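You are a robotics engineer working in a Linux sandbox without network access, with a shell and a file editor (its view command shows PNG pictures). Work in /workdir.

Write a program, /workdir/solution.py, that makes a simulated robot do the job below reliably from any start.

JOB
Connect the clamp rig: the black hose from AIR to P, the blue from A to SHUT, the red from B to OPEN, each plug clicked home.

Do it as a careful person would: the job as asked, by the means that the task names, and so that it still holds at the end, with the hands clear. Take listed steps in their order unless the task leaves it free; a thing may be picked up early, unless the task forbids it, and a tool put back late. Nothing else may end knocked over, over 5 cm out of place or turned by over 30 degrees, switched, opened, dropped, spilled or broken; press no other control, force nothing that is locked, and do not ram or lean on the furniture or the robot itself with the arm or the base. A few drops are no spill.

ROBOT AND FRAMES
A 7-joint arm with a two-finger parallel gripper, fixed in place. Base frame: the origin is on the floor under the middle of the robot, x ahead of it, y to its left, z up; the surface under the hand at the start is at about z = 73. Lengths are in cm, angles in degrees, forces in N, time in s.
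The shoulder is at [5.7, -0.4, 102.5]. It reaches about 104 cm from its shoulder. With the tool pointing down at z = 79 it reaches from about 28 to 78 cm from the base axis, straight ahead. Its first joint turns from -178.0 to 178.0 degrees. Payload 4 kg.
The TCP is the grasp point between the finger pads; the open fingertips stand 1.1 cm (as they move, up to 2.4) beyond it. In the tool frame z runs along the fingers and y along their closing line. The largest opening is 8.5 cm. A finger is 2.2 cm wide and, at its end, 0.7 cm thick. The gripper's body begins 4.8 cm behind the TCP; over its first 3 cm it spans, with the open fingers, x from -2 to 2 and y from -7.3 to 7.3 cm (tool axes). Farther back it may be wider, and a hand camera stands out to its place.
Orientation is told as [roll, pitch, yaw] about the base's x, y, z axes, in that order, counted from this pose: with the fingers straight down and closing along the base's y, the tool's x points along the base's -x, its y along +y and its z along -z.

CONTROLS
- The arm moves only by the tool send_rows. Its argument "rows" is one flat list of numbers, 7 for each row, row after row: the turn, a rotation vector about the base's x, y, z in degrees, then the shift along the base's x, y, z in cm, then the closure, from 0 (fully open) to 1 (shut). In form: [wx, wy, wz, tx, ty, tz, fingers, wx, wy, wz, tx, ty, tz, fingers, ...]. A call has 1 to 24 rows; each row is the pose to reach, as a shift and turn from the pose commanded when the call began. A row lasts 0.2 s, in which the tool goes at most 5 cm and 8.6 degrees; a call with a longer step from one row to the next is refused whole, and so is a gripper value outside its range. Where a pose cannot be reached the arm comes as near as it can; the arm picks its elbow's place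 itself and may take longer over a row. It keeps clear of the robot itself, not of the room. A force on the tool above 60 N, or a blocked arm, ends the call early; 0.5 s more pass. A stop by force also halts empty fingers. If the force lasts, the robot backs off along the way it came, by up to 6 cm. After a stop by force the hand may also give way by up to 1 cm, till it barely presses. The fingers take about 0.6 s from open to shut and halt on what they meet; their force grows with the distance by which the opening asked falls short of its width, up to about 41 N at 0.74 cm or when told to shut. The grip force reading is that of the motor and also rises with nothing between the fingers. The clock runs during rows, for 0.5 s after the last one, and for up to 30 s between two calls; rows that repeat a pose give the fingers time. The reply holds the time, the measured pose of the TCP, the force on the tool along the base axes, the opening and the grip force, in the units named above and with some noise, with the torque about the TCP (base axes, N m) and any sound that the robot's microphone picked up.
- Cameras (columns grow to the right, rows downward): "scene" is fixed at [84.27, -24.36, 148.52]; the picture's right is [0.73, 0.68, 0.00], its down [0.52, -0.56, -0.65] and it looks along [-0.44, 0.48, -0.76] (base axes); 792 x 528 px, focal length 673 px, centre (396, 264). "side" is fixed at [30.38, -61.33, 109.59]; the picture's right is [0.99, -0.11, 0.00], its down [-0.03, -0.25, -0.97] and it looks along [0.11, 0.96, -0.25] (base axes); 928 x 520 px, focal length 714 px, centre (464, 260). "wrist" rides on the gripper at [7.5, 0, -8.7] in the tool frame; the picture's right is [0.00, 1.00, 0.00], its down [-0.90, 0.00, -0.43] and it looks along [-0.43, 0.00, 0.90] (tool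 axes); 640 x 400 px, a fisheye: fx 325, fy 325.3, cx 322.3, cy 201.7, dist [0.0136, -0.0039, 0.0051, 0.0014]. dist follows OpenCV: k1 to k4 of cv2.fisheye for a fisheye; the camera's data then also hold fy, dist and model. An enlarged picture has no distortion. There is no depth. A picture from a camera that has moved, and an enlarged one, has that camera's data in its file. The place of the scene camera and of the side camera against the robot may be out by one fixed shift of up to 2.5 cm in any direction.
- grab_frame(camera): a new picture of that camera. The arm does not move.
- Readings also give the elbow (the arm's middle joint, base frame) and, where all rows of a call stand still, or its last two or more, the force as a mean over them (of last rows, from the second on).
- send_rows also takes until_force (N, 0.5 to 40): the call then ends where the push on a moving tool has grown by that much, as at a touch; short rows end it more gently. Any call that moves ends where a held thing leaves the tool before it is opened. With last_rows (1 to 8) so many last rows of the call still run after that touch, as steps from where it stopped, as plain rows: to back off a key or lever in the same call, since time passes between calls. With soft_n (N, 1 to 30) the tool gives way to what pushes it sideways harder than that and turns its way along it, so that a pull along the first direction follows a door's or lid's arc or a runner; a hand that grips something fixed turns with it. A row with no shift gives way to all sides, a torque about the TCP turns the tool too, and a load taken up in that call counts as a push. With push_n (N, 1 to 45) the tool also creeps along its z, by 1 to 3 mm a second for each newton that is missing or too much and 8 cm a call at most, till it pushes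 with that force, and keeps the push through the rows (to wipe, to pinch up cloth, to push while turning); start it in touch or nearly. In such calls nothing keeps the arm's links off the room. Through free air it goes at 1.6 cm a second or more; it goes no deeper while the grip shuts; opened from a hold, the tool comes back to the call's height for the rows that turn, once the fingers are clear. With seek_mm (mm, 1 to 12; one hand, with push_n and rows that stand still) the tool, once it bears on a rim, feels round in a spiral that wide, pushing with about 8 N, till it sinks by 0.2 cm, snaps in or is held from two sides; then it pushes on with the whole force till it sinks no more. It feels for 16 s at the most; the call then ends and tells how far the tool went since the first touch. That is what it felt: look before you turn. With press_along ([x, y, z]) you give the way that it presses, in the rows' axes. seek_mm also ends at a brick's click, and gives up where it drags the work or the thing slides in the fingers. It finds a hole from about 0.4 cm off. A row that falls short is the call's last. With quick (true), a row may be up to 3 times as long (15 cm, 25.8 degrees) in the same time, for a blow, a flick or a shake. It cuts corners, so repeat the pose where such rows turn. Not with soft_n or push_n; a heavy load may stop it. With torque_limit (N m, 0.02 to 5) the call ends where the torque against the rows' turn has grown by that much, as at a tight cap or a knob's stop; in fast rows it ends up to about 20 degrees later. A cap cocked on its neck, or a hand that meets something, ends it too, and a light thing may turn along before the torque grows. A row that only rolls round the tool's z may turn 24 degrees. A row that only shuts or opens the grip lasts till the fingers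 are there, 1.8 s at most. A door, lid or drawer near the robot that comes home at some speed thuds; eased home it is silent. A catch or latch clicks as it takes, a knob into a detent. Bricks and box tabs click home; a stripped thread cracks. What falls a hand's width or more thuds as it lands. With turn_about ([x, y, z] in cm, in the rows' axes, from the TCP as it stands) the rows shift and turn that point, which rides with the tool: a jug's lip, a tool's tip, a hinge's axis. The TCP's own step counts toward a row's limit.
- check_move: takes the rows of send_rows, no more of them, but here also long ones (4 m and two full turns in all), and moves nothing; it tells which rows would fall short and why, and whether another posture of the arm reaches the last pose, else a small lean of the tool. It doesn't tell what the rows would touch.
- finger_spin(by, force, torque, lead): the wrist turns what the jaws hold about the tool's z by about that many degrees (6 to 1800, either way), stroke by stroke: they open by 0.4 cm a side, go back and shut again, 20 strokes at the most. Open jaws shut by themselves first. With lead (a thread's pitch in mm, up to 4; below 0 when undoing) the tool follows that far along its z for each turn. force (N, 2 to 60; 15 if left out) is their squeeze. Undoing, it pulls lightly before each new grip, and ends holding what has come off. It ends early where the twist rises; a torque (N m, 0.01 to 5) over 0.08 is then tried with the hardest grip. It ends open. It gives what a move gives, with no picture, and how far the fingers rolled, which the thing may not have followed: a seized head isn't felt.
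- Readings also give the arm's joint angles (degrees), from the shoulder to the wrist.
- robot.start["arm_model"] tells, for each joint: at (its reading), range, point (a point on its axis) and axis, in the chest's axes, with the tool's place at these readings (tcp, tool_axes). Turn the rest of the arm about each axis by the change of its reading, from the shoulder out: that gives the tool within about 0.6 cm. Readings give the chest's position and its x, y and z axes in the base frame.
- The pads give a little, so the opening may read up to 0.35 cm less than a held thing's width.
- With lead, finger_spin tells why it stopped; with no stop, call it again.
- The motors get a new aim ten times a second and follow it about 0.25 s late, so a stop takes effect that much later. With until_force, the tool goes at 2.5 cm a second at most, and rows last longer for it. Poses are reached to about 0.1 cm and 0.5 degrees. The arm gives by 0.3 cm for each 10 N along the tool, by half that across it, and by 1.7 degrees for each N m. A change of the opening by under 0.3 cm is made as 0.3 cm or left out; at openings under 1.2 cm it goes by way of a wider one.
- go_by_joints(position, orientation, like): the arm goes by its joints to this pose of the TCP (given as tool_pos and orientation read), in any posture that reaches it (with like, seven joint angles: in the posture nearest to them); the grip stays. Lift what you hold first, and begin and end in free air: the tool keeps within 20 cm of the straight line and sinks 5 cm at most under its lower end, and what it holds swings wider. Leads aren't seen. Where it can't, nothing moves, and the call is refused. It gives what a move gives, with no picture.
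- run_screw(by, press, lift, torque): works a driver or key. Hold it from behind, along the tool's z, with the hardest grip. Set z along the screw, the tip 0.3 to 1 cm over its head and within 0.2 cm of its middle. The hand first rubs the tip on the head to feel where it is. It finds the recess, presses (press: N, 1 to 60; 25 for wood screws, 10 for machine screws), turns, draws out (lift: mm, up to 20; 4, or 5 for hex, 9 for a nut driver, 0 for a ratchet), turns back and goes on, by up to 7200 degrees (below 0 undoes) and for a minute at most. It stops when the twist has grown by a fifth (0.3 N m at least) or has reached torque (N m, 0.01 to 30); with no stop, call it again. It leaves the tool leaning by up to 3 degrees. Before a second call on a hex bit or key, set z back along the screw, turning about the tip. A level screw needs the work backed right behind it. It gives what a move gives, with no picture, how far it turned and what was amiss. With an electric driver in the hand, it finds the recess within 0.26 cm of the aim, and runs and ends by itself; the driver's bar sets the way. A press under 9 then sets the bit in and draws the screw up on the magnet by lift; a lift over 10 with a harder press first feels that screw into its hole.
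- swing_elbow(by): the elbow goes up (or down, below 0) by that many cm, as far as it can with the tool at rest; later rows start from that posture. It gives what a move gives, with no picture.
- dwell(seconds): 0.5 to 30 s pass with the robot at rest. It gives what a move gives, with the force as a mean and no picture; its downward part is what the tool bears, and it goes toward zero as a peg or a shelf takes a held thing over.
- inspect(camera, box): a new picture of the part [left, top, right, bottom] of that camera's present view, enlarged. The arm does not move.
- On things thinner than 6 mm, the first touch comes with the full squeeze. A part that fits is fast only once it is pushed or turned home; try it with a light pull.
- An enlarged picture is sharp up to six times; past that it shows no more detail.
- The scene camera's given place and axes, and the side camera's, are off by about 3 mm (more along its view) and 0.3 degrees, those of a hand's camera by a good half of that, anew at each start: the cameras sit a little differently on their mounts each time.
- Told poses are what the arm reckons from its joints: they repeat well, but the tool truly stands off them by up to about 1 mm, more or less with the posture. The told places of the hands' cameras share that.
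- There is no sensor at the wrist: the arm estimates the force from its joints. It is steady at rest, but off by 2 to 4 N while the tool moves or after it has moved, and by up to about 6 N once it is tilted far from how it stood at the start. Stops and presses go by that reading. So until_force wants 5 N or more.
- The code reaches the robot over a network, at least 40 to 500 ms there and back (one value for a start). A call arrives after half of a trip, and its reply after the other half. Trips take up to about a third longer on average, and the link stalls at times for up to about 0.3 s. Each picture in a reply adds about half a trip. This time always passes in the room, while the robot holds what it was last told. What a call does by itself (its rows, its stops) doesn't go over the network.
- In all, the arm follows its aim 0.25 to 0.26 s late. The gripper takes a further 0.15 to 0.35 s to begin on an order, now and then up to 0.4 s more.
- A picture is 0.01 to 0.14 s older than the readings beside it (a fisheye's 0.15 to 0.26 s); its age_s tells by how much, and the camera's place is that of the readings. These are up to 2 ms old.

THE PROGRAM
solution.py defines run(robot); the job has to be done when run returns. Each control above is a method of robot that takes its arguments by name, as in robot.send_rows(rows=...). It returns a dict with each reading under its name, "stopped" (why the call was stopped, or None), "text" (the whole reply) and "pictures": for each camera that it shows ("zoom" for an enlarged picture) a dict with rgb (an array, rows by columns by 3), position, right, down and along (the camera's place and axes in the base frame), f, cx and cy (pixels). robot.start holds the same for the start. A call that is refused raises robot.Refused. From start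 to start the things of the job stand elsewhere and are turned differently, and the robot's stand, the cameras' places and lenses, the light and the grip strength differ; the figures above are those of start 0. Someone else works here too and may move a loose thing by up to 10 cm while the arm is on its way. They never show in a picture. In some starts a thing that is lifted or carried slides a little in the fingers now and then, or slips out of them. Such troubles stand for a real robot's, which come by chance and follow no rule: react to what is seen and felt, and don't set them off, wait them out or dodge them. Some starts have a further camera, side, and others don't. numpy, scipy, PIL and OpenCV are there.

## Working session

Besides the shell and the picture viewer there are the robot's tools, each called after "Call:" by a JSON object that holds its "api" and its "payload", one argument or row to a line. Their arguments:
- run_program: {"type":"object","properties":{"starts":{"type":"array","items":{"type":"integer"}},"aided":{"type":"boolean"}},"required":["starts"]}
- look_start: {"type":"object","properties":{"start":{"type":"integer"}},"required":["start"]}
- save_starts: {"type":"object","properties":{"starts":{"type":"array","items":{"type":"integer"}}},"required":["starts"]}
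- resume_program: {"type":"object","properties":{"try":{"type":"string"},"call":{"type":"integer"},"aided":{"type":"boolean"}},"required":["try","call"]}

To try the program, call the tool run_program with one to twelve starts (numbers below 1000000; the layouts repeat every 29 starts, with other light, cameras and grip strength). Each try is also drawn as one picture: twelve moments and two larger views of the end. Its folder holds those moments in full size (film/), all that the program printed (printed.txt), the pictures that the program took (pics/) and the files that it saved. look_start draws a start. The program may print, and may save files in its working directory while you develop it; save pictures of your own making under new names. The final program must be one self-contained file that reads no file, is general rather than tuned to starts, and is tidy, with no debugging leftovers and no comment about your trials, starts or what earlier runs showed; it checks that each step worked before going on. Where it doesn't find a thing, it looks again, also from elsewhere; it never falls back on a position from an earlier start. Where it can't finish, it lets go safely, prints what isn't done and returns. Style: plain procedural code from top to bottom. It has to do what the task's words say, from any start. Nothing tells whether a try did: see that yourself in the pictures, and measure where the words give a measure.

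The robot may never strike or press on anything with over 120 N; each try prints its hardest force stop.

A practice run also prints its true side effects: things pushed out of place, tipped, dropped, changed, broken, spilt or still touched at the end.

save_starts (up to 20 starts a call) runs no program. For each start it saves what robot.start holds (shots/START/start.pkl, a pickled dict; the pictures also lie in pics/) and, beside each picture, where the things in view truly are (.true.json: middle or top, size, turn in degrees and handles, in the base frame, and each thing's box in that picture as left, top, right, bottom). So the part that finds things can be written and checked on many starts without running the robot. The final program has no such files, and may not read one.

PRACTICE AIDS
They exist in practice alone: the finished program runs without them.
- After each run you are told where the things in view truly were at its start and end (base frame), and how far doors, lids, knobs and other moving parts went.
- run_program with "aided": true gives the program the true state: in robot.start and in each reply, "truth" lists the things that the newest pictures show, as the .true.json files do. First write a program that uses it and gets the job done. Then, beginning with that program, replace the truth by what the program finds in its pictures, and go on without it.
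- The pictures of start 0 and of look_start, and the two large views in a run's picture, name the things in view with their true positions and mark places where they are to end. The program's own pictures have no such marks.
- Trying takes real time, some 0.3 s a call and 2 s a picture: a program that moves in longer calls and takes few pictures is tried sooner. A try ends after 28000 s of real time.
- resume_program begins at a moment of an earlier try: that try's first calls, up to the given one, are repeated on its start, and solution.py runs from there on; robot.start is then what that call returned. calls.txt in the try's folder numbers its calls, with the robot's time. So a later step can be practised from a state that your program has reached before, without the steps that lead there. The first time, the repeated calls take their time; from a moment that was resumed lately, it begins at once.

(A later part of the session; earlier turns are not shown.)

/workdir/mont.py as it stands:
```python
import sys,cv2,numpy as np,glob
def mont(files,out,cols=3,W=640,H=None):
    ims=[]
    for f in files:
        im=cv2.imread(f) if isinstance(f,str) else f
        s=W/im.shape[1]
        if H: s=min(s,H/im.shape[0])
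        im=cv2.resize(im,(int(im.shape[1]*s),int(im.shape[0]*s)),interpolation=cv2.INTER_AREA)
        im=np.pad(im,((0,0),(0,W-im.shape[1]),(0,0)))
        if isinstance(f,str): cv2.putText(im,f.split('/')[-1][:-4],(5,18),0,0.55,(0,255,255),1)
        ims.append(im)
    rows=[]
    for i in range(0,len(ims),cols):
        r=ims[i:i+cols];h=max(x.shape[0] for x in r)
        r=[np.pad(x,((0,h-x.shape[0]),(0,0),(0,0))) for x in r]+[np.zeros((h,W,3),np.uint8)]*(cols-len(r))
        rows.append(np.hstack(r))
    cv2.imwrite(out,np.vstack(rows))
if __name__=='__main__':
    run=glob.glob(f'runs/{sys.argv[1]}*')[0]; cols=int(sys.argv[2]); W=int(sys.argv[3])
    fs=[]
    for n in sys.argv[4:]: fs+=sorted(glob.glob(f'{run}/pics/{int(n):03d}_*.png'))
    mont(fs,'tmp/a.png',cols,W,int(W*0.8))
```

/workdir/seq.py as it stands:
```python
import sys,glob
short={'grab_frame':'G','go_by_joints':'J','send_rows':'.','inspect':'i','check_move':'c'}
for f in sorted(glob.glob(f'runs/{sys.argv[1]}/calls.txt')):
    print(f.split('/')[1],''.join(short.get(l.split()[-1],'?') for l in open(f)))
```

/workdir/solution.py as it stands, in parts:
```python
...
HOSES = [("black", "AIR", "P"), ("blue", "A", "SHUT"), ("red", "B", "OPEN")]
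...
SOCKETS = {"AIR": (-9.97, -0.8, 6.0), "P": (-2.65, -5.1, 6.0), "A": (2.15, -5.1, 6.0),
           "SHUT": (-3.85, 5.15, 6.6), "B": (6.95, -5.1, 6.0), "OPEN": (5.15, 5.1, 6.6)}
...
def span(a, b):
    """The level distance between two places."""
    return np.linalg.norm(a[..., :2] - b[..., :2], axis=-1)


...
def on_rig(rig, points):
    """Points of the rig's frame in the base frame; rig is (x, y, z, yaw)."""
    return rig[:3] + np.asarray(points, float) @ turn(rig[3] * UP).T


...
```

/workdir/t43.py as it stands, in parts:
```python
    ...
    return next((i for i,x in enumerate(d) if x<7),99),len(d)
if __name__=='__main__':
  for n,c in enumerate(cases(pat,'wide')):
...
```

View /workdir/tmp/a.png

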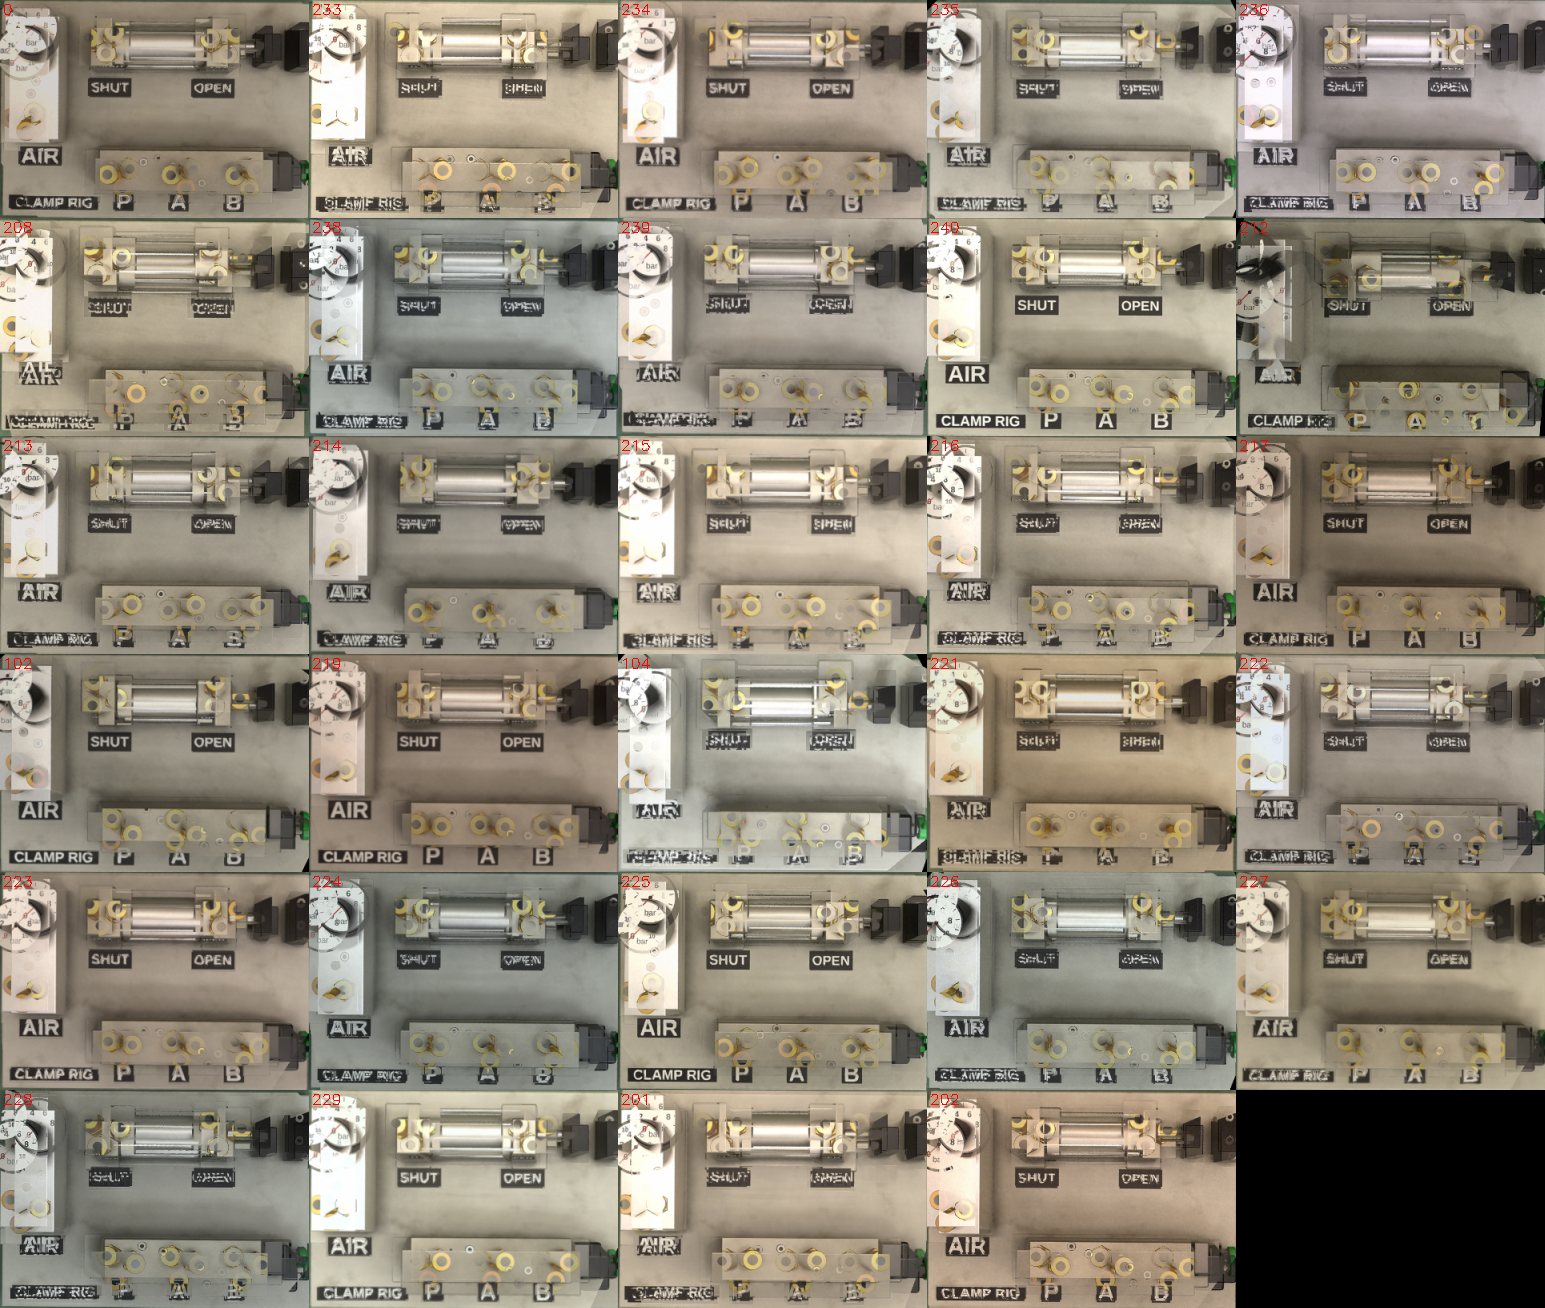

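View /workdir/tmp/ref.png

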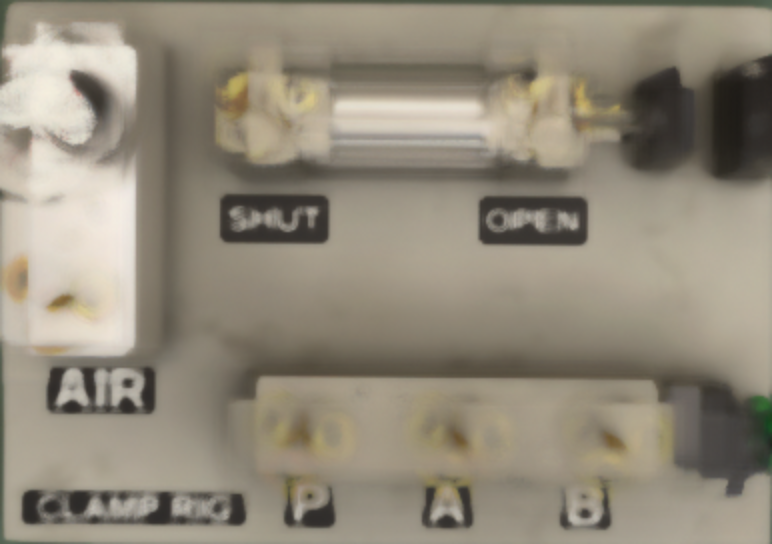

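```bash
cd /workdir; cat > chk_end.py <<'E'
from dev import *
def check(s,rig,black,blue,red):
    rig=np.array([rig[0],rig[1],73,rig[2]]); worst=0; dz=0
    for (colour,*ends),plugs in zip(HOSES,(black,blue,red)):
        for e in ends:
            top=on_rig(rig,SOCKETS[e]); p=min(np.array(plugs),key=lambda p:span(p,top)); worst=max(worst,span(p,top)); dz=max(dz,abs(p[2]-top[2]-1.08))
    print(s,f'worst xy {worst:.2f} worst z {dz:.2f}')
if __name__=='__main__':
  check(1000,(47.5,-.9,-70),[(43.4,8.2,80.1),(41.9,0,80.1)],[(43.5,-4.6,80.1),(51.1,4.6,80.7)],[(45.1,-9.1,80.1),(54.1,-3.9,80.7)])
  check(1001,(50.3,-10.2,-66),[(45.6,-1.4,80.1),(44.6,-9.7,80.1)],[(46.5,-14.1,80.1),(53.4,-4.5,80.7)],[(48.5,-18.5,80.1),(57,-12.7,80.7)])
  check(1002,(47.6,-4.4,-93),[(42.8,-1.4,80.1),(47.4,5.6,80.1)],[(42.6,-6.2,80.1),(53.1,-.7,80.7)],[(42.3,-11,80.1),(52.6,-9.7,80.7)])
  check(1003,(44.3,-2.6,-63),[(39.1,5.9,80.1),(38.6,-2.5,80.1)],[(47.1,3.3,80.7),(40.9,-6.8,80.1)],[(51.2,-4.7,80.7),(43.1,-11,80.1)])
  check(1004,(50.8,5,-75),[(47.4,14.4,80.1),(45.3,6.3,80.1)],[(46.5,1.7,80.1),(54.8,10.2,80.7)],[(47.8,-2.9,80.1),(57.1,1.5,80.7)])
  check(1005,(56,20.1,-51),[(50.4,19,80.1),(49.1,27.3,80.1)],[(53.5,15.3,80.1),(57.5,26.5,80.7)],[(63.2,19.5,80.7),(56.5,11.6,80.1)])
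  check(1006,(49.5,-5.6,-85),[(47.8,4.2,80.1),(44.3,-3.4,80.1)],[(44.7,-8.2,80.1),(54.3,-1.2,80.7)],[(45.1,-13,80.1),(55.1,-10.1,80.7)])
  check(1007,(61.6,22.3,-58),[(55.6,30.4,80.1),(55.9,22,80.1)],[(58.4,17.9,80.1),(63.9,28.5,80.7)],[(61,13.8,80.1),(68.6,20.8,80.7)])
  check(1008,(47.4,5.2,-101),[(43,8.9,80.1),(48.5,15.2,80.1)],[(42.1,4.1,80.1),(53.2,8.1,80.7)],[(41.2,-.5,80.1),(51.5,-.7,80.7)])
  check(1009,(55.1,-13.7,-74),[(49.6,-12.5,80.1),(51.5,-4.3,80.1)],[(51,-17.1,80.1),(59,-8.4,80.7)],[(52.3,-21.7,80.1),(61.6,-17,80.7)])
  check(1010,(52.8,.9,-78),[(47.3,2.6,80.1),(50,10.5,80.1)],[(48.3,-2.1,80.1),(57.1,5.9,80.7)],[(49.3,-6.8,80.1),(58.9,-2.9,80.7)])
  check(1011,(56.5,-9.7,-82),[(51.2,-7.7,80.1),(54.3,.1,80.1)],[(51.9,-12.4,80.1),(61.1,-5,80.7)],[(52.6,-17.2,80.1),(62.4,-13.9,80.7)])
E
python3 chk_end.py; sed -n 34,46p runs/039_start1011/calls.txt; python3 seq.py 039_start1003 | python3 -c "
import sys; s=sys.stdin.read().split()[1]; k=s.find('JcJc..i.......J'); print(k+1, k+8)"; cp solution.py final_039.py
cat > probe.py <<'E'
def run(robot):
    print({key: robot.start.get(key) for key in ("stopped", "heard", "tool_pos", "width", "force")})
E
cp probe.py solution.py
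```

```text
1000 worst xy 0.18 worst z 0.02
1001 worst xy 0.16 worst z 0.02
1002 worst xy 0.22 worst z 0.02
1003 worst xy 0.22 worst z 0.02
1004 worst xy 0.18 worst z 0.02
1005 worst xy 0.19 worst z 0.02
1006 worst xy 0.20 worst z 0.02
1007 worst xy 0.21 worst z 0.02
1008 worst xy 0.20 worst z 0.02
1009 worst xy 0.30 worst z 0.02
1010 worst xy 0.18 worst z 0.02
1011 worst xy 0.23 worst z 0.02
34 73.2 s send_rows
35 76.1 s send_rows
36 76.2 s inspect
37 79.2 s send_rows
38 81.6 s send_rows
39 82.6 s send_rows
40 84.2 s send_rows
41 85.7 s send_rows
42 87.3 s send_rows
43 88.7 s send_rows
44 91.1 s send_rows
45 93.0 s go_by_joints
46 95.1 s send_rows
327 334
```

```bash
cd /workdir; sed -n 331,342p runs/039_start1003/calls.txt
```

```text
331 690.6 s send_rows
332 693.4 s send_rows
333 693.8 s inspect
334 697.2 s send_rows
335 699.6 s send_rows
336 701.5 s send_rows
337 703.0 s send_rows
338 704.8 s send_rows
339 706.5 s send_rows
340 709.0 s send_rows
341 712.2 s go_by_joints
342 714.6 s send_rows
```

Call:
{"api": "resume_program", "payload": {
  "try": "039_start1011",
  "call": 41
}}

```text
start 1011: the program ran to its end; ended at 86 s after 0 calls; force stops 0; side effects: none; picture: runs/040_start1011/film.png
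truly, at the start (base frame, cm): black hose middle [43.0, 13.9, 73.5]; black plug middle [51.9, 19.8, 73.9], turned -56.0 degrees; black plug middle [53.5, 15.9, 73.7], turned -67.0 degrees; blue hose middle [55.7, 23.1, 73.5]; blue plug middle [45.3, 20.5, 73.9], turned 105.0 degrees; blue plug middle [45.3, 24.9, 73.7], turned 92.0 degrees; red hose middle [51.0, 29.8, 73.5]; red plug middle [40.5, 27.8, 73.9], turned 102.0 degrees; red plug middle [40.6, 32.1, 73.7], turned 90.0 degrees
truly, at the end (base frame, cm): black hose middle [43.1, 13.9, 73.5]; black plug middle [52.1, 19.8, 73.9], turned -56.0 degrees; black plug middle [53.5, 15.9, 73.7], turned -66.0 degrees; blue hose middle [55.8, 23.2, 73.5]; blue plug middle [45.3, 20.5, 73.9], turned 103.0 degrees; blue plug middle [45.3, 24.9, 73.7], turned 92.0 degrees; red hose middle [51.0, 29.8, 73.5]; red plug middle [40.5, 27.8, 73.9], turned 102.0 degrees; red plug middle [40.6, 32.1, 73.7], turned 90.0 degrees; clamp rig middle [56.5, -9.7, 76.6], turned -82.0 degrees
{'stopped': 'stopped in row 5: the held thing left the tool; the commanded pose is now the measured one', 'heard': None, 'tool_pos': [50.63, 19.21, 81.37], 'width': 0.0, 'force': [-0.7, -1.8, 1.5]}
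```

Call:
{"api": "resume_program", "payload": {
  "try": "039_start1003",
  "call": 337
}}

```text
start 1003: the program ran to its end; ended at 703 s after 0 calls; force stops 0; side effects: none; picture: runs/041_start1003/film.png
truly, at the start (base frame, cm): black hose middle [36.8, 23.5, 73.5]; black plug middle [47.1, 20.4, 73.7], turned -73.0 degrees; black plug middle [45.2, 17.0, 73.7], turned -119.0 degrees; blue hose middle [45.9, 28.7, 74.6]; blue plug middle [36.4, 22.8, 73.7], turned 98.0 degrees; blue plug middle [35.2, 30.3, 73.7], turned 95.0 degrees; red hose middle [47.0, 32.5, 73.9]; red plug middle [36.5, 34.4, 73.8], turned 77.0 degrees; red plug middle [38.0, 38.2, 73.7], turned 69.0 degrees; clamp rig middle [44.3, -2.6, 76.6], turned -63.0 degrees
truly, at the end (base frame, cm): black hose middle [38.5, 1.4, 90.5]; black plug middle [39.1, 5.9, 80.1], turned 92.0 degrees; black plug middle [38.6, -2.5, 80.1], turned -170.0 degrees; blue hose middle [43.1, -0.5, 89.0]; blue plug middle [47.1, 3.3, 80.7], turned 167.0 degrees; blue plug middle [40.9, -6.8, 80.1], turned -31.0 degrees; red hose middle [39.2, 32.4, 73.5]; red plug middle [48.6, 26.1, 73.7], turned 61.0 degrees; red plug middle [50.2, 34.9, 73.7], turned 89.0 degrees; clamp rig middle [44.3, -2.6, 76.6], turned -63.0 degrees
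{'stopped': 'stopped in row 5: the held thing left the tool; the commanded pose is now the measured one', 'heard': None, 'tool_pos': [48.01, 35.06, 80.83], 'width': 0.0, 'force': [0.5, 1.3, 3.9]}
```

```bash
cd /workdir; cp final_039.py solution.py; md5sum solution.py
```

```text
44c10a31959bbd0a46e8a6ee97378be9  solution.py
```

Call:
{"api": "run_program", "payload": {
  "starts": [1012,1013,1014,1015,1016,1017,1018,1019,1020,1021,1022,1023]
}}

```text
start 1012: the program ran to its end; ended at 648 s after 305 calls; force stops 0; side effects: none; picture: runs/042_start1012/film.png
truly, at the start (base frame, cm): black hose middle [32.3, 22.1, 73.6]; black plug middle [42.5, 25.2, 73.9], turned -75.0 degrees; black plug middle [42.8, 21.2, 73.7], turned -83.0 degrees; blue hose middle [45.7, 28.7, 73.6]; blue plug middle [35.3, 25.8, 73.9], turned 105.0 degrees; blue plug middle [35.2, 30.1, 73.7], turned 95.0 degrees; red hose middle [45.8, 35.1, 73.6]; red plug middle [35.1, 33.5, 73.9], turned 98.0 degrees; red plug middle [35.5, 37.7, 73.7], turned 88.0 degrees
truly, at the end (base frame, cm): black hose middle [42.3, -1.4, 90.2]; black plug middle [40.1, -5.7, 80.1], turned -48.0 degrees; black plug middle [45.5, 0.8, 80.1], turned -62.0 degrees; blue hose middle [45.4, -6.6, 89.5]; blue plug middle [39.4, -10.4, 80.1], turned 132.0 degrees; blue plug middle [50.4, -6.1, 80.7], turned -73.0 degrees; red hose middle [44.7, -14.3, 89.9]; red plug middle [38.5, -15.2, 80.1], turned 127.0 degrees; red plug middle [48.9, -15.0, 80.7], turned -103.0 degrees; clamp rig middle [44.6, -9.2, 76.6], turned -100.0 degrees
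All six plugs are clicked home.

start 1013: the program ran to its end; ended at 690 s after 339 calls; force stops 0; side effects: none; picture: runs/042_start1013/film.png
truly, at the start (base frame, cm): black hose middle [46.6, 16.5, 73.6]; black plug middle [57.2, 18.5, 73.9], turned -79.0 degrees; black plug middle [56.8, 14.1, 73.7], turned -91.0 degrees; blue hose middle [55.7, 23.6, 73.6]; blue plug middle [45.3, 20.8, 73.9], turned 104.0 degrees; blue plug middle [45.2, 25.0, 73.7], turned 94.0 degrees; red hose middle [56.6, 30.7, 73.6]; red plug middle [46.1, 28.0, 73.9], turned 105.0 degrees; red plug middle [46.1, 32.3, 73.8], turned 93.0 degrees; clamp rig middle [57.4, -6.8, 76.6], turned -97.0 degrees
truly, at the end (base frame, cm): black hose middle [54.8, 0.9, 90.2]; black plug middle [52.8, -3.4, 80.1], turned -29.0 degrees; black plug middle [57.9, 3.3, 80.1], turned -56.0 degrees; blue hose middle [58.1, -4.0, 89.4]; blue plug middle [52.2, -8.2, 80.1], turned 122.0 degrees; blue plug middle [63.1, -3.5, 80.7], turned -50.0 degrees; red hose middle [56.8, -13.0, 89.6]; red plug middle [51.6, -12.9, 80.1], turned 128.0 degrees; red plug middle [61.9, -12.4, 80.7], turned 167.0 degrees; clamp rig middle [57.4, -6.8, 76.6], turned -97.0 degrees
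All six plugs are clicked home.

start 1014: the program ran to its end; ended at 664 s after 341 calls; force stops 0; side effects: none; picture: runs/042_start1014/film.png
truly, at the start (base frame, cm): black hose middle [19.3, -24.8, 73.5]; black plug middle [23.7, -34.5, 73.9], turned -154.0 degrees; black plug middle [19.4, -35.4, 73.7], turned -167.0 degrees; blue hose middle [33.0, -40.8, 73.5]; blue plug middle [30.6, -30.3, 73.9], turned 14.0 degrees; blue plug middle [34.8, -30.3, 73.7], turned 2.0 degrees; red hose middle [42.9, -40.7, 73.5]; red plug middle [38.6, -30.9, 73.9], turned 25.0 degrees; red plug middle [42.9, -30.0, 73.7], turned 12.0 degrees; clamp rig middle [0.5, -44.0, 76.6], turned -171.0 degrees
truly, at the end (base frame, cm): black hose middle [5.6, -40.8, 90.0]; black plug middle [10.2, -41.6, 80.1], turned 0.0 degrees; black plug middle [2.4, -38.6, 80.1], turned 29.0 degrees; blue hose middle [3.1, -43.6, 89.5]; blue plug middle [-2.4, -39.4, 80.1], turned 70.0 degrees; blue plug middle [5.3, -48.5, 80.7], turned -117.0 degrees; red hose middle [-3.8, -45.6, 89.7]; red plug middle [-7.1, -40.2, 80.1], turned 50.0 degrees; red plug middle [-3.6, -49.9, 80.7], turned -140.0 degrees; clamp rig middle [0.5, -44.0, 76.6], turned -171.0 degrees
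All six plugs are clicked home.

start 1015: the program ran to its end; ended at 574 s after 306 calls; force stops 0; side effects: none; picture: runs/042_start1015/film.png
truly, at the start (base frame, cm): black hose middle [39.2, 22.1, 73.5]; black plug middle [49.9, 23.2, 73.9], turned -83.0 degrees; black plug middle [49.4, 18.9, 73.7], turned -95.0 degrees; blue hose middle [50.7, 28.1, 73.5]; blue plug middle [40.3, 25.8, 73.9], turned 102.0 degrees; blue plug middle [40.2, 29.9, 73.7], turned 92.0 degrees; red hose middle [48.0, 38.9, 73.5]; red plug middle [38.8, 33.4, 73.9], turned 122.0 degrees; red plug middle [37.4, 37.5, 73.7], turned 110.0 degrees
truly, at the end (base frame, cm): black hose middle [50.5, 4.2, 89.7]; black plug middle [53.2, 8.3, 80.1], turned 18.0 degrees; black plug middle [47.1, 2.5, 80.1], turned 82.0 degrees; blue hose middle [51.8, 0.6, 89.6]; blue plug middle [45.8, -2.1, 80.1], turned 128.0 degrees; blue plug middle [57.3, 0.8, 80.7], turned -94.0 degrees; red hose middle [49.9, -6.6, 89.7]; red plug middle [44.4, -6.7, 80.1], turned 128.0 degrees; red plug middle [54.7, -7.8, 80.7], turned -163.0 degrees; clamp rig middle [51.2, -1.5, 76.6], turned -106.0 degrees
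All six plugs are clicked home.

start 1016: the program ran to its end; ended at 517 s after 310 calls; force stops 0; side effects: none; picture: runs/042_start1016/film.png
truly, at the start (base frame, cm): black hose middle [42.2, 30.7, 73.5]; black plug middle [43.8, 41.2, 73.9], turned -8.0 degrees; black plug middle [47.9, 39.6, 73.7], turned -20.0 degrees; blue hose middle [40.8, 45.2, 73.5]; blue plug middle [35.2, 36.0, 73.9], turned 149.0 degrees; blue plug middle [32.1, 39.0, 73.7], turned 137.0 degrees; red hose middle [34.3, 51.3, 73.5]; red plug middle [29.8, 41.6, 73.9], turned 156.0 degrees; red plug middle [26.4, 44.2, 73.7], turned 144.0 degrees; clamp rig middle [63.4, 17.7, 76.6], turned -68.0 degrees
truly, at the end (base frame, cm): black hose middle [59.4, 20.5, 89.5]; black plug middle [58.8, 26.6, 80.1], turned 128.0 degrees; black plug middle [57.7, 18.3, 80.1], turned 148.0 degrees; blue hose middle [62.4, 20.0, 89.2]; blue plug middle [59.6, 13.9, 80.1], turned 149.0 degrees; blue plug middle [66.6, 23.4, 80.7], turned -156.0 degrees; red hose middle [65.8, 12.7, 89.7]; red plug middle [61.4, 9.5, 80.1], turned 159.0 degrees; red plug middle [70.1, 15.1, 80.6], turned -134.0 degrees; clamp rig middle [63.4, 17.7, 76.6], turned -68.0 degrees
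All six plugs are clicked home.

start 1017: the program ran to its end; ended at 534 s after 305 calls; force stops 0; side effects: none; picture: runs/042_start1017/film.png
truly, at the start (base frame, cm): black hose middle [32.8, -22.0, 73.5]; black plug middle [34.4, -32.6, 73.9], turned -172.0 degrees; black plug middle [30.2, -32.3, 73.7], turned 177.0 degrees; blue hose middle [38.2, -40.8, 73.5]; blue plug middle [35.7, -30.3, 73.9], turned 13.0 degrees; blue plug middle [39.8, -30.3, 73.7], turned 3.0 degrees; red hose middle [49.1, -37.4, 73.5]; red plug middle [43.3, -28.3, 73.9], turned 33.0 degrees; red plug middle [47.4, -26.9, 73.7], turned 21.0 degrees
truly, at the end (base frame, cm): black hose middle [11.6, -40.9, 90.1]; black plug middle [8.1, -38.5, 80.1], turned -138.0 degrees; black plug middle [14.0, -44.5, 80.1], turned 145.0 degrees; blue hose middle [6.4, -43.3, 89.5]; blue plug middle [3.5, -37.3, 80.1], turned 48.0 degrees; blue plug middle [6.6, -48.7, 80.7], turned 163.0 degrees; red hose middle [-1.1, -41.4, 89.8]; red plug middle [-1.1, -36.0, 80.1], turned 48.0 degrees; red plug middle [-2.1, -46.3, 80.7], turned 103.0 degrees; clamp rig middle [4.2, -42.6, 76.6], turned 164.0 degrees
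All six plugs are clicked home.

start 1018: the program ran to its end; ended at 585 s after 307 calls; force stops 0; side effects: none; picture: runs/042_start1018/film.png
truly, at the start (base frame, cm): black hose middle [29.6, 21.7, 73.5]; black plug middle [40.1, 23.7, 73.9], turned -78.0 degrees; black plug middle [40.0, 19.4, 73.7], turned -90.0 degrees; blue hose middle [45.7, 28.1, 73.5]; blue plug middle [35.3, 25.6, 73.9], turned 104.0 degrees; blue plug middle [35.2, 29.9, 73.7], turned 92.0 degrees; red hose middle [45.5, 34.5, 73.6]; red plug middle [34.9, 32.9, 73.9], turned 100.0 degrees; red plug middle [35.1, 37.1, 73.7], turned 88.0 degrees
truly, at the end (base frame, cm): black hose middle [40.7, 1.7, 90.3]; black plug middle [40.0, 6.4, 80.1], turned 150.0 degrees; black plug middle [39.8, -2.0, 80.1], turned -166.0 degrees; blue hose middle [44.1, 0.7, 89.2]; blue plug middle [42.2, -6.2, 80.1], turned 157.0 degrees; blue plug middle [48.1, 4.1, 80.7], turned -17.0 degrees; red hose middle [48.3, -5.3, 89.6]; red plug middle [44.5, -10.4, 80.1], turned 159.0 degrees; red plug middle [52.5, -3.8, 80.6], turned -33.0 degrees; clamp rig middle [45.5, -1.9, 76.6], turned -61.0 degrees
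All six plugs are clicked home.

start 1019: the program ran to its end; ended at 538 s after 305 calls; force stops 0; side effects: none; picture: runs/042_start1019/film.png
truly, at the start (base frame, cm): black hose middle [30.9, 33.2, 73.6]; black plug middle [41.6, 34.5, 73.9], turned -83.0 degrees; black plug middle [40.9, 30.1, 73.7], turned -95.0 degrees; blue hose middle [45.7, 38.6, 73.6]; blue plug middle [35.3, 36.0, 73.9], turned 102.0 degrees; blue plug middle [35.2, 40.0, 73.7], turned 94.0 degrees; red hose middle [39.7, 46.1, 73.5]; red plug middle [29.4, 42.9, 73.9], turned 108.0 degrees; red plug middle [29.1, 47.1, 73.7], turned 96.0 degrees
truly, at the end (base frame, cm): black hose middle [39.8, 8.1, 90.2]; black plug middle [39.2, 3.5, 80.1], turned -11.0 degrees; black plug middle [42.0, 11.3, 80.1], turned -48.0 degrees; blue hose middle [44.4, 4.3, 89.5]; blue plug middle [40.0, -1.3, 80.1], turned 149.0 degrees; blue plug middle [49.0, 6.4, 80.7], turned -44.0 degrees; red hose middle [46.0, -2.9, 89.8]; red plug middle [40.8, -6.0, 80.1], turned 157.0 degrees; red plug middle [50.5, -2.4, 80.7], turned -92.0 degrees; clamp rig middle [44.5, 1.6, 76.6], turned -80.0 degrees
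All six plugs are clicked home.

start 1020: the program ran to its end; ended at 576 s after 335 calls; force stops 0; side effects: none; picture: runs/042_start1020/film.png
truly, at the start (base frame, cm): black hose middle [36.6, 26.4, 73.5]; black plug middle [41.9, 35.7, 73.9], turned -28.0 degrees; black plug middle [45.1, 32.8, 73.7], turned -41.0 degrees; blue hose middle [40.8, 45.1, 73.5]; blue plug middle [35.2, 36.0, 73.9], turned 149.0 degrees; blue plug middle [32.1, 38.9, 73.7], turned 137.0 degrees; red hose middle [32.7, 50.1, 73.5]; red plug middle [28.5, 40.2, 73.9], turned 158.0 degrees; red plug middle [25.0, 42.7, 73.7], turned 146.0 degrees; clamp rig middle [63.2, 17.9, 76.6], turned -65.0 degrees
truly, at the end (base frame, cm): black hose middle [58.7, 21.8, 90.2]; black plug middle [58.3, 26.7, 80.1], turned 126.0 degrees; black plug middle [57.5, 18.3, 80.1], turned -169.0 degrees; blue hose middle [62.4, 20.5, 89.4]; blue plug middle [59.6, 14.0, 80.1], turned 149.0 degrees; blue plug middle [66.3, 23.7, 80.7], turned -8.0 degrees; red hose middle [65.7, 12.7, 89.7]; red plug middle [61.6, 9.6, 80.1], turned 158.0 degrees; red plug middle [70.0, 15.5, 80.7], turned -139.0 degrees; clamp rig middle [63.2, 17.9, 76.6], turned -65.0 degrees
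All six plugs are clicked home.

start 1021: the program ran to its end; ended at 534 s after 310 calls; force stops 0; side effects: none; picture: runs/042_start1021/film.png
truly, at the start (base frame, cm): black hose middle [37.1, 29.4, 73.5]; black plug middle [41.1, 39.4, 73.9], turned -21.0 degrees; black plug middle [44.7, 36.8, 73.7], turned -35.0 degrees; blue hose middle [40.3, 45.5, 73.9]; blue plug middle [35.1, 36.1, 73.9], turned 152.0 degrees; blue plug middle [31.9, 39.1, 73.8], turned 140.0 degrees; red hose middle [38.2, 49.2, 73.8]; red plug middle [29.6, 43.0, 73.8], turned 125.0 degrees; red plug middle [27.8, 46.7, 73.7], turned 115.0 degrees; clamp rig middle [60.9, 24.6, 76.6], turned -61.0 degrees
truly, at the end (base frame, cm): black hose middle [56.4, 26.9, 89.6]; black plug middle [55.4, 33.0, 80.1], turned 127.0 degrees; black plug middle [55.2, 24.6, 80.1], turned 149.0 degrees; blue hose middle [60.1, 26.7, 89.3]; blue plug middle [57.5, 20.5, 80.1], turned 157.0 degrees; blue plug middle [63.5, 30.6, 80.7], turned -133.0 degrees; red hose middle [63.5, 19.7, 89.6]; red plug middle [59.8, 16.2, 80.1], turned 152.0 degrees; red plug middle [67.9, 22.7, 80.7], turned -169.0 degrees; clamp rig middle [60.9, 24.6, 76.6], turned -61.0 degrees
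All six plugs are clicked home.

start 1022: the program ran to its end; ended at 589 s after 303 calls; force stops 0; side effects: none; picture: runs/042_start1022/film.png
truly, at the start (base frame, cm): black hose middle [35.7, 21.6, 73.5]; black plug middle [46.5, 21.9, 73.9], turned -88.0 degrees; black plug middle [45.5, 17.6, 73.7], turned -100.0 degrees; blue hose middle [45.7, 28.0, 73.5]; blue plug middle [35.3, 26.0, 73.9], turned 100.0 degrees; blue plug middle [35.2, 30.0, 73.7], turned 91.0 degrees; red hose middle [46.8, 34.9, 73.5]; red plug middle [36.2, 34.0, 73.9], turned 96.0 degrees; red plug middle [36.6, 38.2, 73.7], turned 84.0 degrees
truly, at the end (base frame, cm): black hose middle [44.8, -1.1, 90.2]; black plug middle [47.6, 2.6, 80.1], turned 108.0 degrees; black plug middle [41.4, -3.0, 80.1], turned 127.0 degrees; blue hose middle [46.1, -4.9, 89.4]; blue plug middle [39.9, -7.6, 80.1], turned 127.0 degrees; blue plug middle [51.5, -5.0, 80.7], turned -106.0 degrees; red hose middle [44.2, -11.9, 89.7]; red plug middle [38.5, -12.2, 80.1], turned 128.0 degrees; red plug middle [48.7, -13.5, 80.7], turned -145.0 degrees; clamp rig middle [45.3, -7.1, 76.6], turned -108.0 degrees
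All six plugs are clicked home.

start 1023: the program ran to its end; ended at 528 s after 304 calls; force stops 0; side effects: none; picture: runs/042_start1023/film.png
truly, at the start (base frame, cm): black hose middle [31.0, 18.5, 73.5]; black plug middle [41.4, 20.9, 73.9], turned -76.0 degrees; black plug middle [41.4, 16.5, 73.7], turned -89.0 degrees; blue hose middle [45.7, 28.1, 73.5]; blue plug middle [35.3, 25.6, 73.9], turned 104.0 degrees; blue plug middle [35.2, 29.9, 73.7], turned 92.0 degrees; red hose middle [43.4, 34.3, 73.7]; red plug middle [32.7, 34.1, 73.9], turned 92.0 degrees; red plug middle [33.5, 38.3, 73.7], turned 80.0 degrees
truly, at the end (base frame, cm): black hose middle [39.3, -2.3, 90.1]; black plug middle [38.1, -6.9, 80.1], turned -56.0 degrees; black plug middle [42.0, 0.5, 80.1], turned -45.0 degrees; blue hose middle [43.1, -6.6, 89.3]; blue plug middle [38.4, -11.7, 80.1], turned 149.0 degrees; blue plug middle [48.2, -5.3, 80.7], turned -62.0 degrees; red hose middle [44.1, -13.9, 89.7]; red plug middle [38.5, -16.5, 80.1], turned 138.0 degrees; red plug middle [48.6, -14.2, 80.7], turned -81.0 degrees; clamp rig middle [43.2, -9.4, 76.6], turned -88.0 degrees
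All six plugs are clicked home.
```

```bash
cd /workdir; python3 seq.py "042_*"; cat > chk2.py <<'E'
from chk_end import check
check(1012,(44.6,-9.2,-100),[(40.1,-5.7,80.1),(45.5,.8,80.1)],[(39.4,-10.4,80.1),(50.4,-6.1,80.7)],[(38.5,-15.2,80.1),(48.9,-15,80.7)])
check(1013,(57.4,-6.8,-97),[(52.8,-3.4,80.1),(57.9,3.3,80.1)],[(52.2,-8.2,80.1),(63.1,-3.5,80.7)],[(51.6,-12.9,80.1),(61.9,-12.4,80.7)])
check(1014,(.5,-44,-171),[(10.2,-41.6,80.1),(2.4,-38.6,80.1)],[(-2.4,-39.4,80.1),(5.3,-48.5,80.7)],[(-7.1,-40.2,80.1),(-3.6,-49.9,80.7)])
check(1015,(51.2,-1.5,-106),[(53.2,8.3,80.1),(47.1,2.5,80.1)],[(45.8,-2.1,80.1),(57.3,.8,80.7)],[(44.4,-6.7,80.1),(54.7,-7.8,80.7)])
check(1016,(63.4,17.7,-68),[(58.8,26.6,80.1),(57.7,18.3,80.1)],[(59.6,13.9,80.1),(66.6,23.4,80.7)],[(61.4,9.5,80.1),(70.1,15.1,80.6)])
check(1017,(4.2,-42.6,164),[(8.1,-38.5,80.1),(14,-44.5,80.1)],[(3.5,-37.3,80.1),(6.6,-48.7,80.7)],[(-1.1,-36,80.1),(-2.1,-46.3,80.7)])
check(1018,(45.5,-1.9,-61),[(40,6.4,80.1),(39.8,-2,80.1)],[(42.2,-6.2,80.1),(48.1,4.1,80.7)],[(44.5,-10.4,80.1),(52.5,-3.8,80.6)])
check(1019,(44.5,1.6,-80),[(39.2,3.5,80.1),(42,11.3,80.1)],[(40,-1.3,80.1),(49,6.4,80.7)],[(40.8,-6,80.1),(50.5,-2.4,80.7)])
check(1020,(63.2,17.9,-65),[(58.3,26.7,80.1),(57.5,18.3,80.1)],[(59.6,14,80.1),(66.3,23.7,80.7)],[(61.6,9.6,80.1),(70,15.5,80.7)])
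check(1021,(60.9,24.6,-61),[(55.4,33,80.1),(55.2,24.6,80.1)],[(57.5,20.5,80.1),(63.5,30.6,80.7)],[(59.8,16.2,80.1),(67.9,22.7,80.7)])
check(1022,(45.3,-7.1,-108),[(47.6,2.6,80.1),(41.4,-3,80.1)],[(39.9,-7.6,80.1),(51.5,-5,80.7)],[(38.5,-12.2,80.1),(48.7,-13.5,80.7)])
check(1023,(43.2,-9.4,-88),[(38.1,-6.9,80.1),(42,.5,80.1)],[(38.4,-11.7,80.1),(48.2,-5.3,80.7)],[(38.5,-16.5,80.1),(48.6,-14.2,80.7)])
E
python3 chk2.py
```

```text
042_start1012 G.J.i.i.i.i.i.iJ.G.G.GJ.i.i.iJcJc..i.....J..i.i.ii...........J.i.i.iJ.i.i.iJc..i......i.i.ii...........J.i.i.iJ.G.G.GJ.i.i.iJcJc..i.....J..i.i.ii...........J.i.i.iJ.i.i.iJc..i.......i.i.ii............J.i.i.iJ.G.G.GJ.i.i.iJcJc..i.....J..i.i.ii...........J.i.i.iJ.i.i.iJc..i.......i.i.ii............J.i.i.i.
042_start1013 G.J.i.i.i.i.i.iJ.G.G.GJ.i.i.iJcJc..i.....J.i.i.iJ.G.G.GJ.i.i.iJcJc..i.....J..i.i.ii.............J.i.i.iJ.i.i.iJc..i......i.i.ii...........J.i.i.iJ.G.G.GJ.i.i.iJcJc..i.....J..i.i.ii...........J.i.i.iJ.i.i.iJc..i.......i.i.ii............J.i.i.iJ.G.G.GJ.i.i.iJcJc..i.....J..i.i.ii...........J.i.i.iJ.i.i.iJc..i......i.i.ii............J.i.i.i.
042_start1014 G.J.i.i.i.i.i.iJ.G.G.GJ.i.i.iJ..i..........J.i.i.iJ.G.G.GJ.i.i.iJcJc..i.....J..i.i.ii...........J.i.i.iJ.i.i.iJc..i......i.i.ii...........J.i.i.iJ.G.G.GJ.i.i.iJcJc..i.....J..i.i.ii............J.i.i.iJ.i.i.iJc..i.......i.i.ii...........J.i.i.iJ.G.G.GJ.i.i.iJcJc..i.....J..i.i.ii............J.i.i.iJ.i.i.iJc..i.......i.i.ii............J.i.i.i.
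042_start1015 G.J.i.i.i.i.i.iJ.G.G.GJ.i.i.iJcJc..i.....J..i.i.ii...........J.i.i.iJ.i.i.iJc..i......i.i.ii............J.i.i.iJ.G.G.GJ.i.i.iJcJc..i.....J..i.i.ii...........J.i.i.iJ.i.i.iJc..i.......i.i.ii............J.i.i.iJ.G.G.GJ.i.i.iJcJc..i.....J..i.i.ii............J.i.i.iJ.i.i.iJc..i......i.i.ii............J.i.i.i.
042_start1016 G..J.i.i.i.i.i.iJ.G.G.GJ.i.i.iJcJc..i.....J..i.i.ii............J.i.i.iJ.i.i.iJc..i......i.i.ii............J.i.i.iJ.G.G.GJ.i.i.iJcJc..i.....J..i.i.ii............J.i.i.iJ.i.i.iJc..i......i.i.ii.............J.i.i.iJ.G.G.GJ.i.i.iJcJc..i.....J..i.i.ii............J.i.i.iJ.i.i.iJc..i......i.i.ii.............J.i.i.i.
042_start1017 G.J.i.i.i.i.i.iJ.G.G.GJ.i.i.iJcJc..i.....J..i.i.ii............J.i.i.iJ.i.i.iJc..i......i.i.ii...........J.i.i.iJ.G.G.GJ.i.i.iJcJc..i.....J..i.i.ii...........J.i.i.iJ.i.i.iJc..i.......i.i.ii............J.i.i.iJ.G.G.GJ.i.i.iJcJc..i.....J..i.i.ii...........J.i.i.iJ.i.i.iJc..i......i.i.ii............J.i.i.i.
042_start1018 G.J.i.i.i.i.i.iJ.G.G.GJ.i.i.iJcJc..i.....J..i.i.ii............J.i.i.iJ.i.i.iJc..i......i.i.ii...........J.i.i.iJ.G.G.GJ.i.i.iJcJc..i.....J..i.i.ii............J.i.i.iJ.i.i.iJc..i.......i.i.ii............J.i.i.iJ.G.G.GJ.i.i.iJcJc..i.....J..i.i.ii...........J.i.i.iJ.i.i.iJc..i.......i.i.ii............J.i.i.i.
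042_start1019 G.J.i.i.i.i.i.iJ.G.G.GJ.i.i.iJcJc..i.....J..i.i.ii...........J.i.i.iJ.i.i.iJc..i......i.i.ii...........J.i.i.iJ.G.G.GJ.i.i.iJcJc..i.....J..i.i.ii...........J.i.i.iJ.i.i.iJc..i.......i.i.ii...........J.i.i.iJ.G.G.GJ.i.i.iJcJc..i.....J..i.i.ii............J.i.i.iJ.i.i.iJc..i.......i.i.ii............J.i.i.i.
042_start1020 G.J.i.i.i.i.i.iJ.G.G.GJ.i.i.iJcJc..i.....J..i.i.ii............J.i.i.iJ.i.i.iJc..i......i.i.ii............J.i.i.iJ.G.G.GJ.i.i.iJcJc..i.....J..i.i.ii............J.i.i.iJ.i.i.iJc..i......J.i.i.iJ.i.i.iJc..i.......i.i.ii.............J.i.i.iJ.G.G.GJ.i.i.iJcJc..i.....J..i.i.ii............J.i.i.iJ.i.i.iJc..i......i.i.ii.............J.i.i.i.
042_start1021 G..J.i.i.i.i.i.iJ.G.G.GJ.i.i.iJcJc..i.....J..i.i.ii............J.i.i.iJ.i.i.iJc..i......i.i.ii............J.i.i.iJ.G.G.GJ.i.i.iJcJc..i.....J..i.i.ii............J.i.i.iJ.i.i.iJc..i......i.i.ii.............J.i.i.iJ.G.G.GJ.i.i.iJcJc..i.....J..i.i.ii............J.i.i.iJ.i.i.iJc..i......i.i.ii.............J.i.i.i.
042_start1022 G.J.i.i.i.i.i.iJ.G.G.GJ.i.i.iJcJc..i.....J..i.i.ii...........J.i.i.iJ.i.i.iJc..i......i.i.ii...........J.i.i.iJ.G.G.GJ.i.i.iJcJc..i.....J..i.i.ii...........J.i.i.iJ.i.i.iJc..i.......i.i.ii...........J.i.i.iJ.G.G.GJ.i.i.iJcJc..i.....J..i.i.ii...........J.i.i.iJ.i.i.iJc..i......i.i.ii............J.i.i.i.
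042_start1023 G.J.i.i.i.i.i.iJ.G.G.GJ.i.i.iJcJc..i.....J..i.i.ii...........J.i.i.iJ.i.i.iJc..i......i.i.ii...........J.i.i.iJ.G.G.GJ.i.i.iJcJc..i.....J..i.i.ii...........J.i.i.iJ.i.i.iJc..i.......i.i.ii............J.i.i.iJ.G.G.GJ.i.i.iJcJc..i.....J..i.i.ii...........J.i.i.iJ.i.i.iJc..i.......i.i.ii...........J.i.i.i.
1012 worst xy 0.23 worst z 0.02
1013 worst xy 0.21 worst z 0.02
1014 worst xy 0.20 worst z 0.02
1015 worst xy 0.11 worst z 0.02
1016 worst xy 0.27 worst z 0.08
1017 worst xy 0.22 worst z 0.02
1018 worst xy 0.14 worst z 0.08
1019 worst xy 0.25 worst z 0.02
1020 worst xy 0.23 worst z 0.02
1021 worst xy 0.25 worst z 0.02
1022 worst xy 0.21 worst z 0.02
1023 worst xy 0.22 worst z 0.02
```

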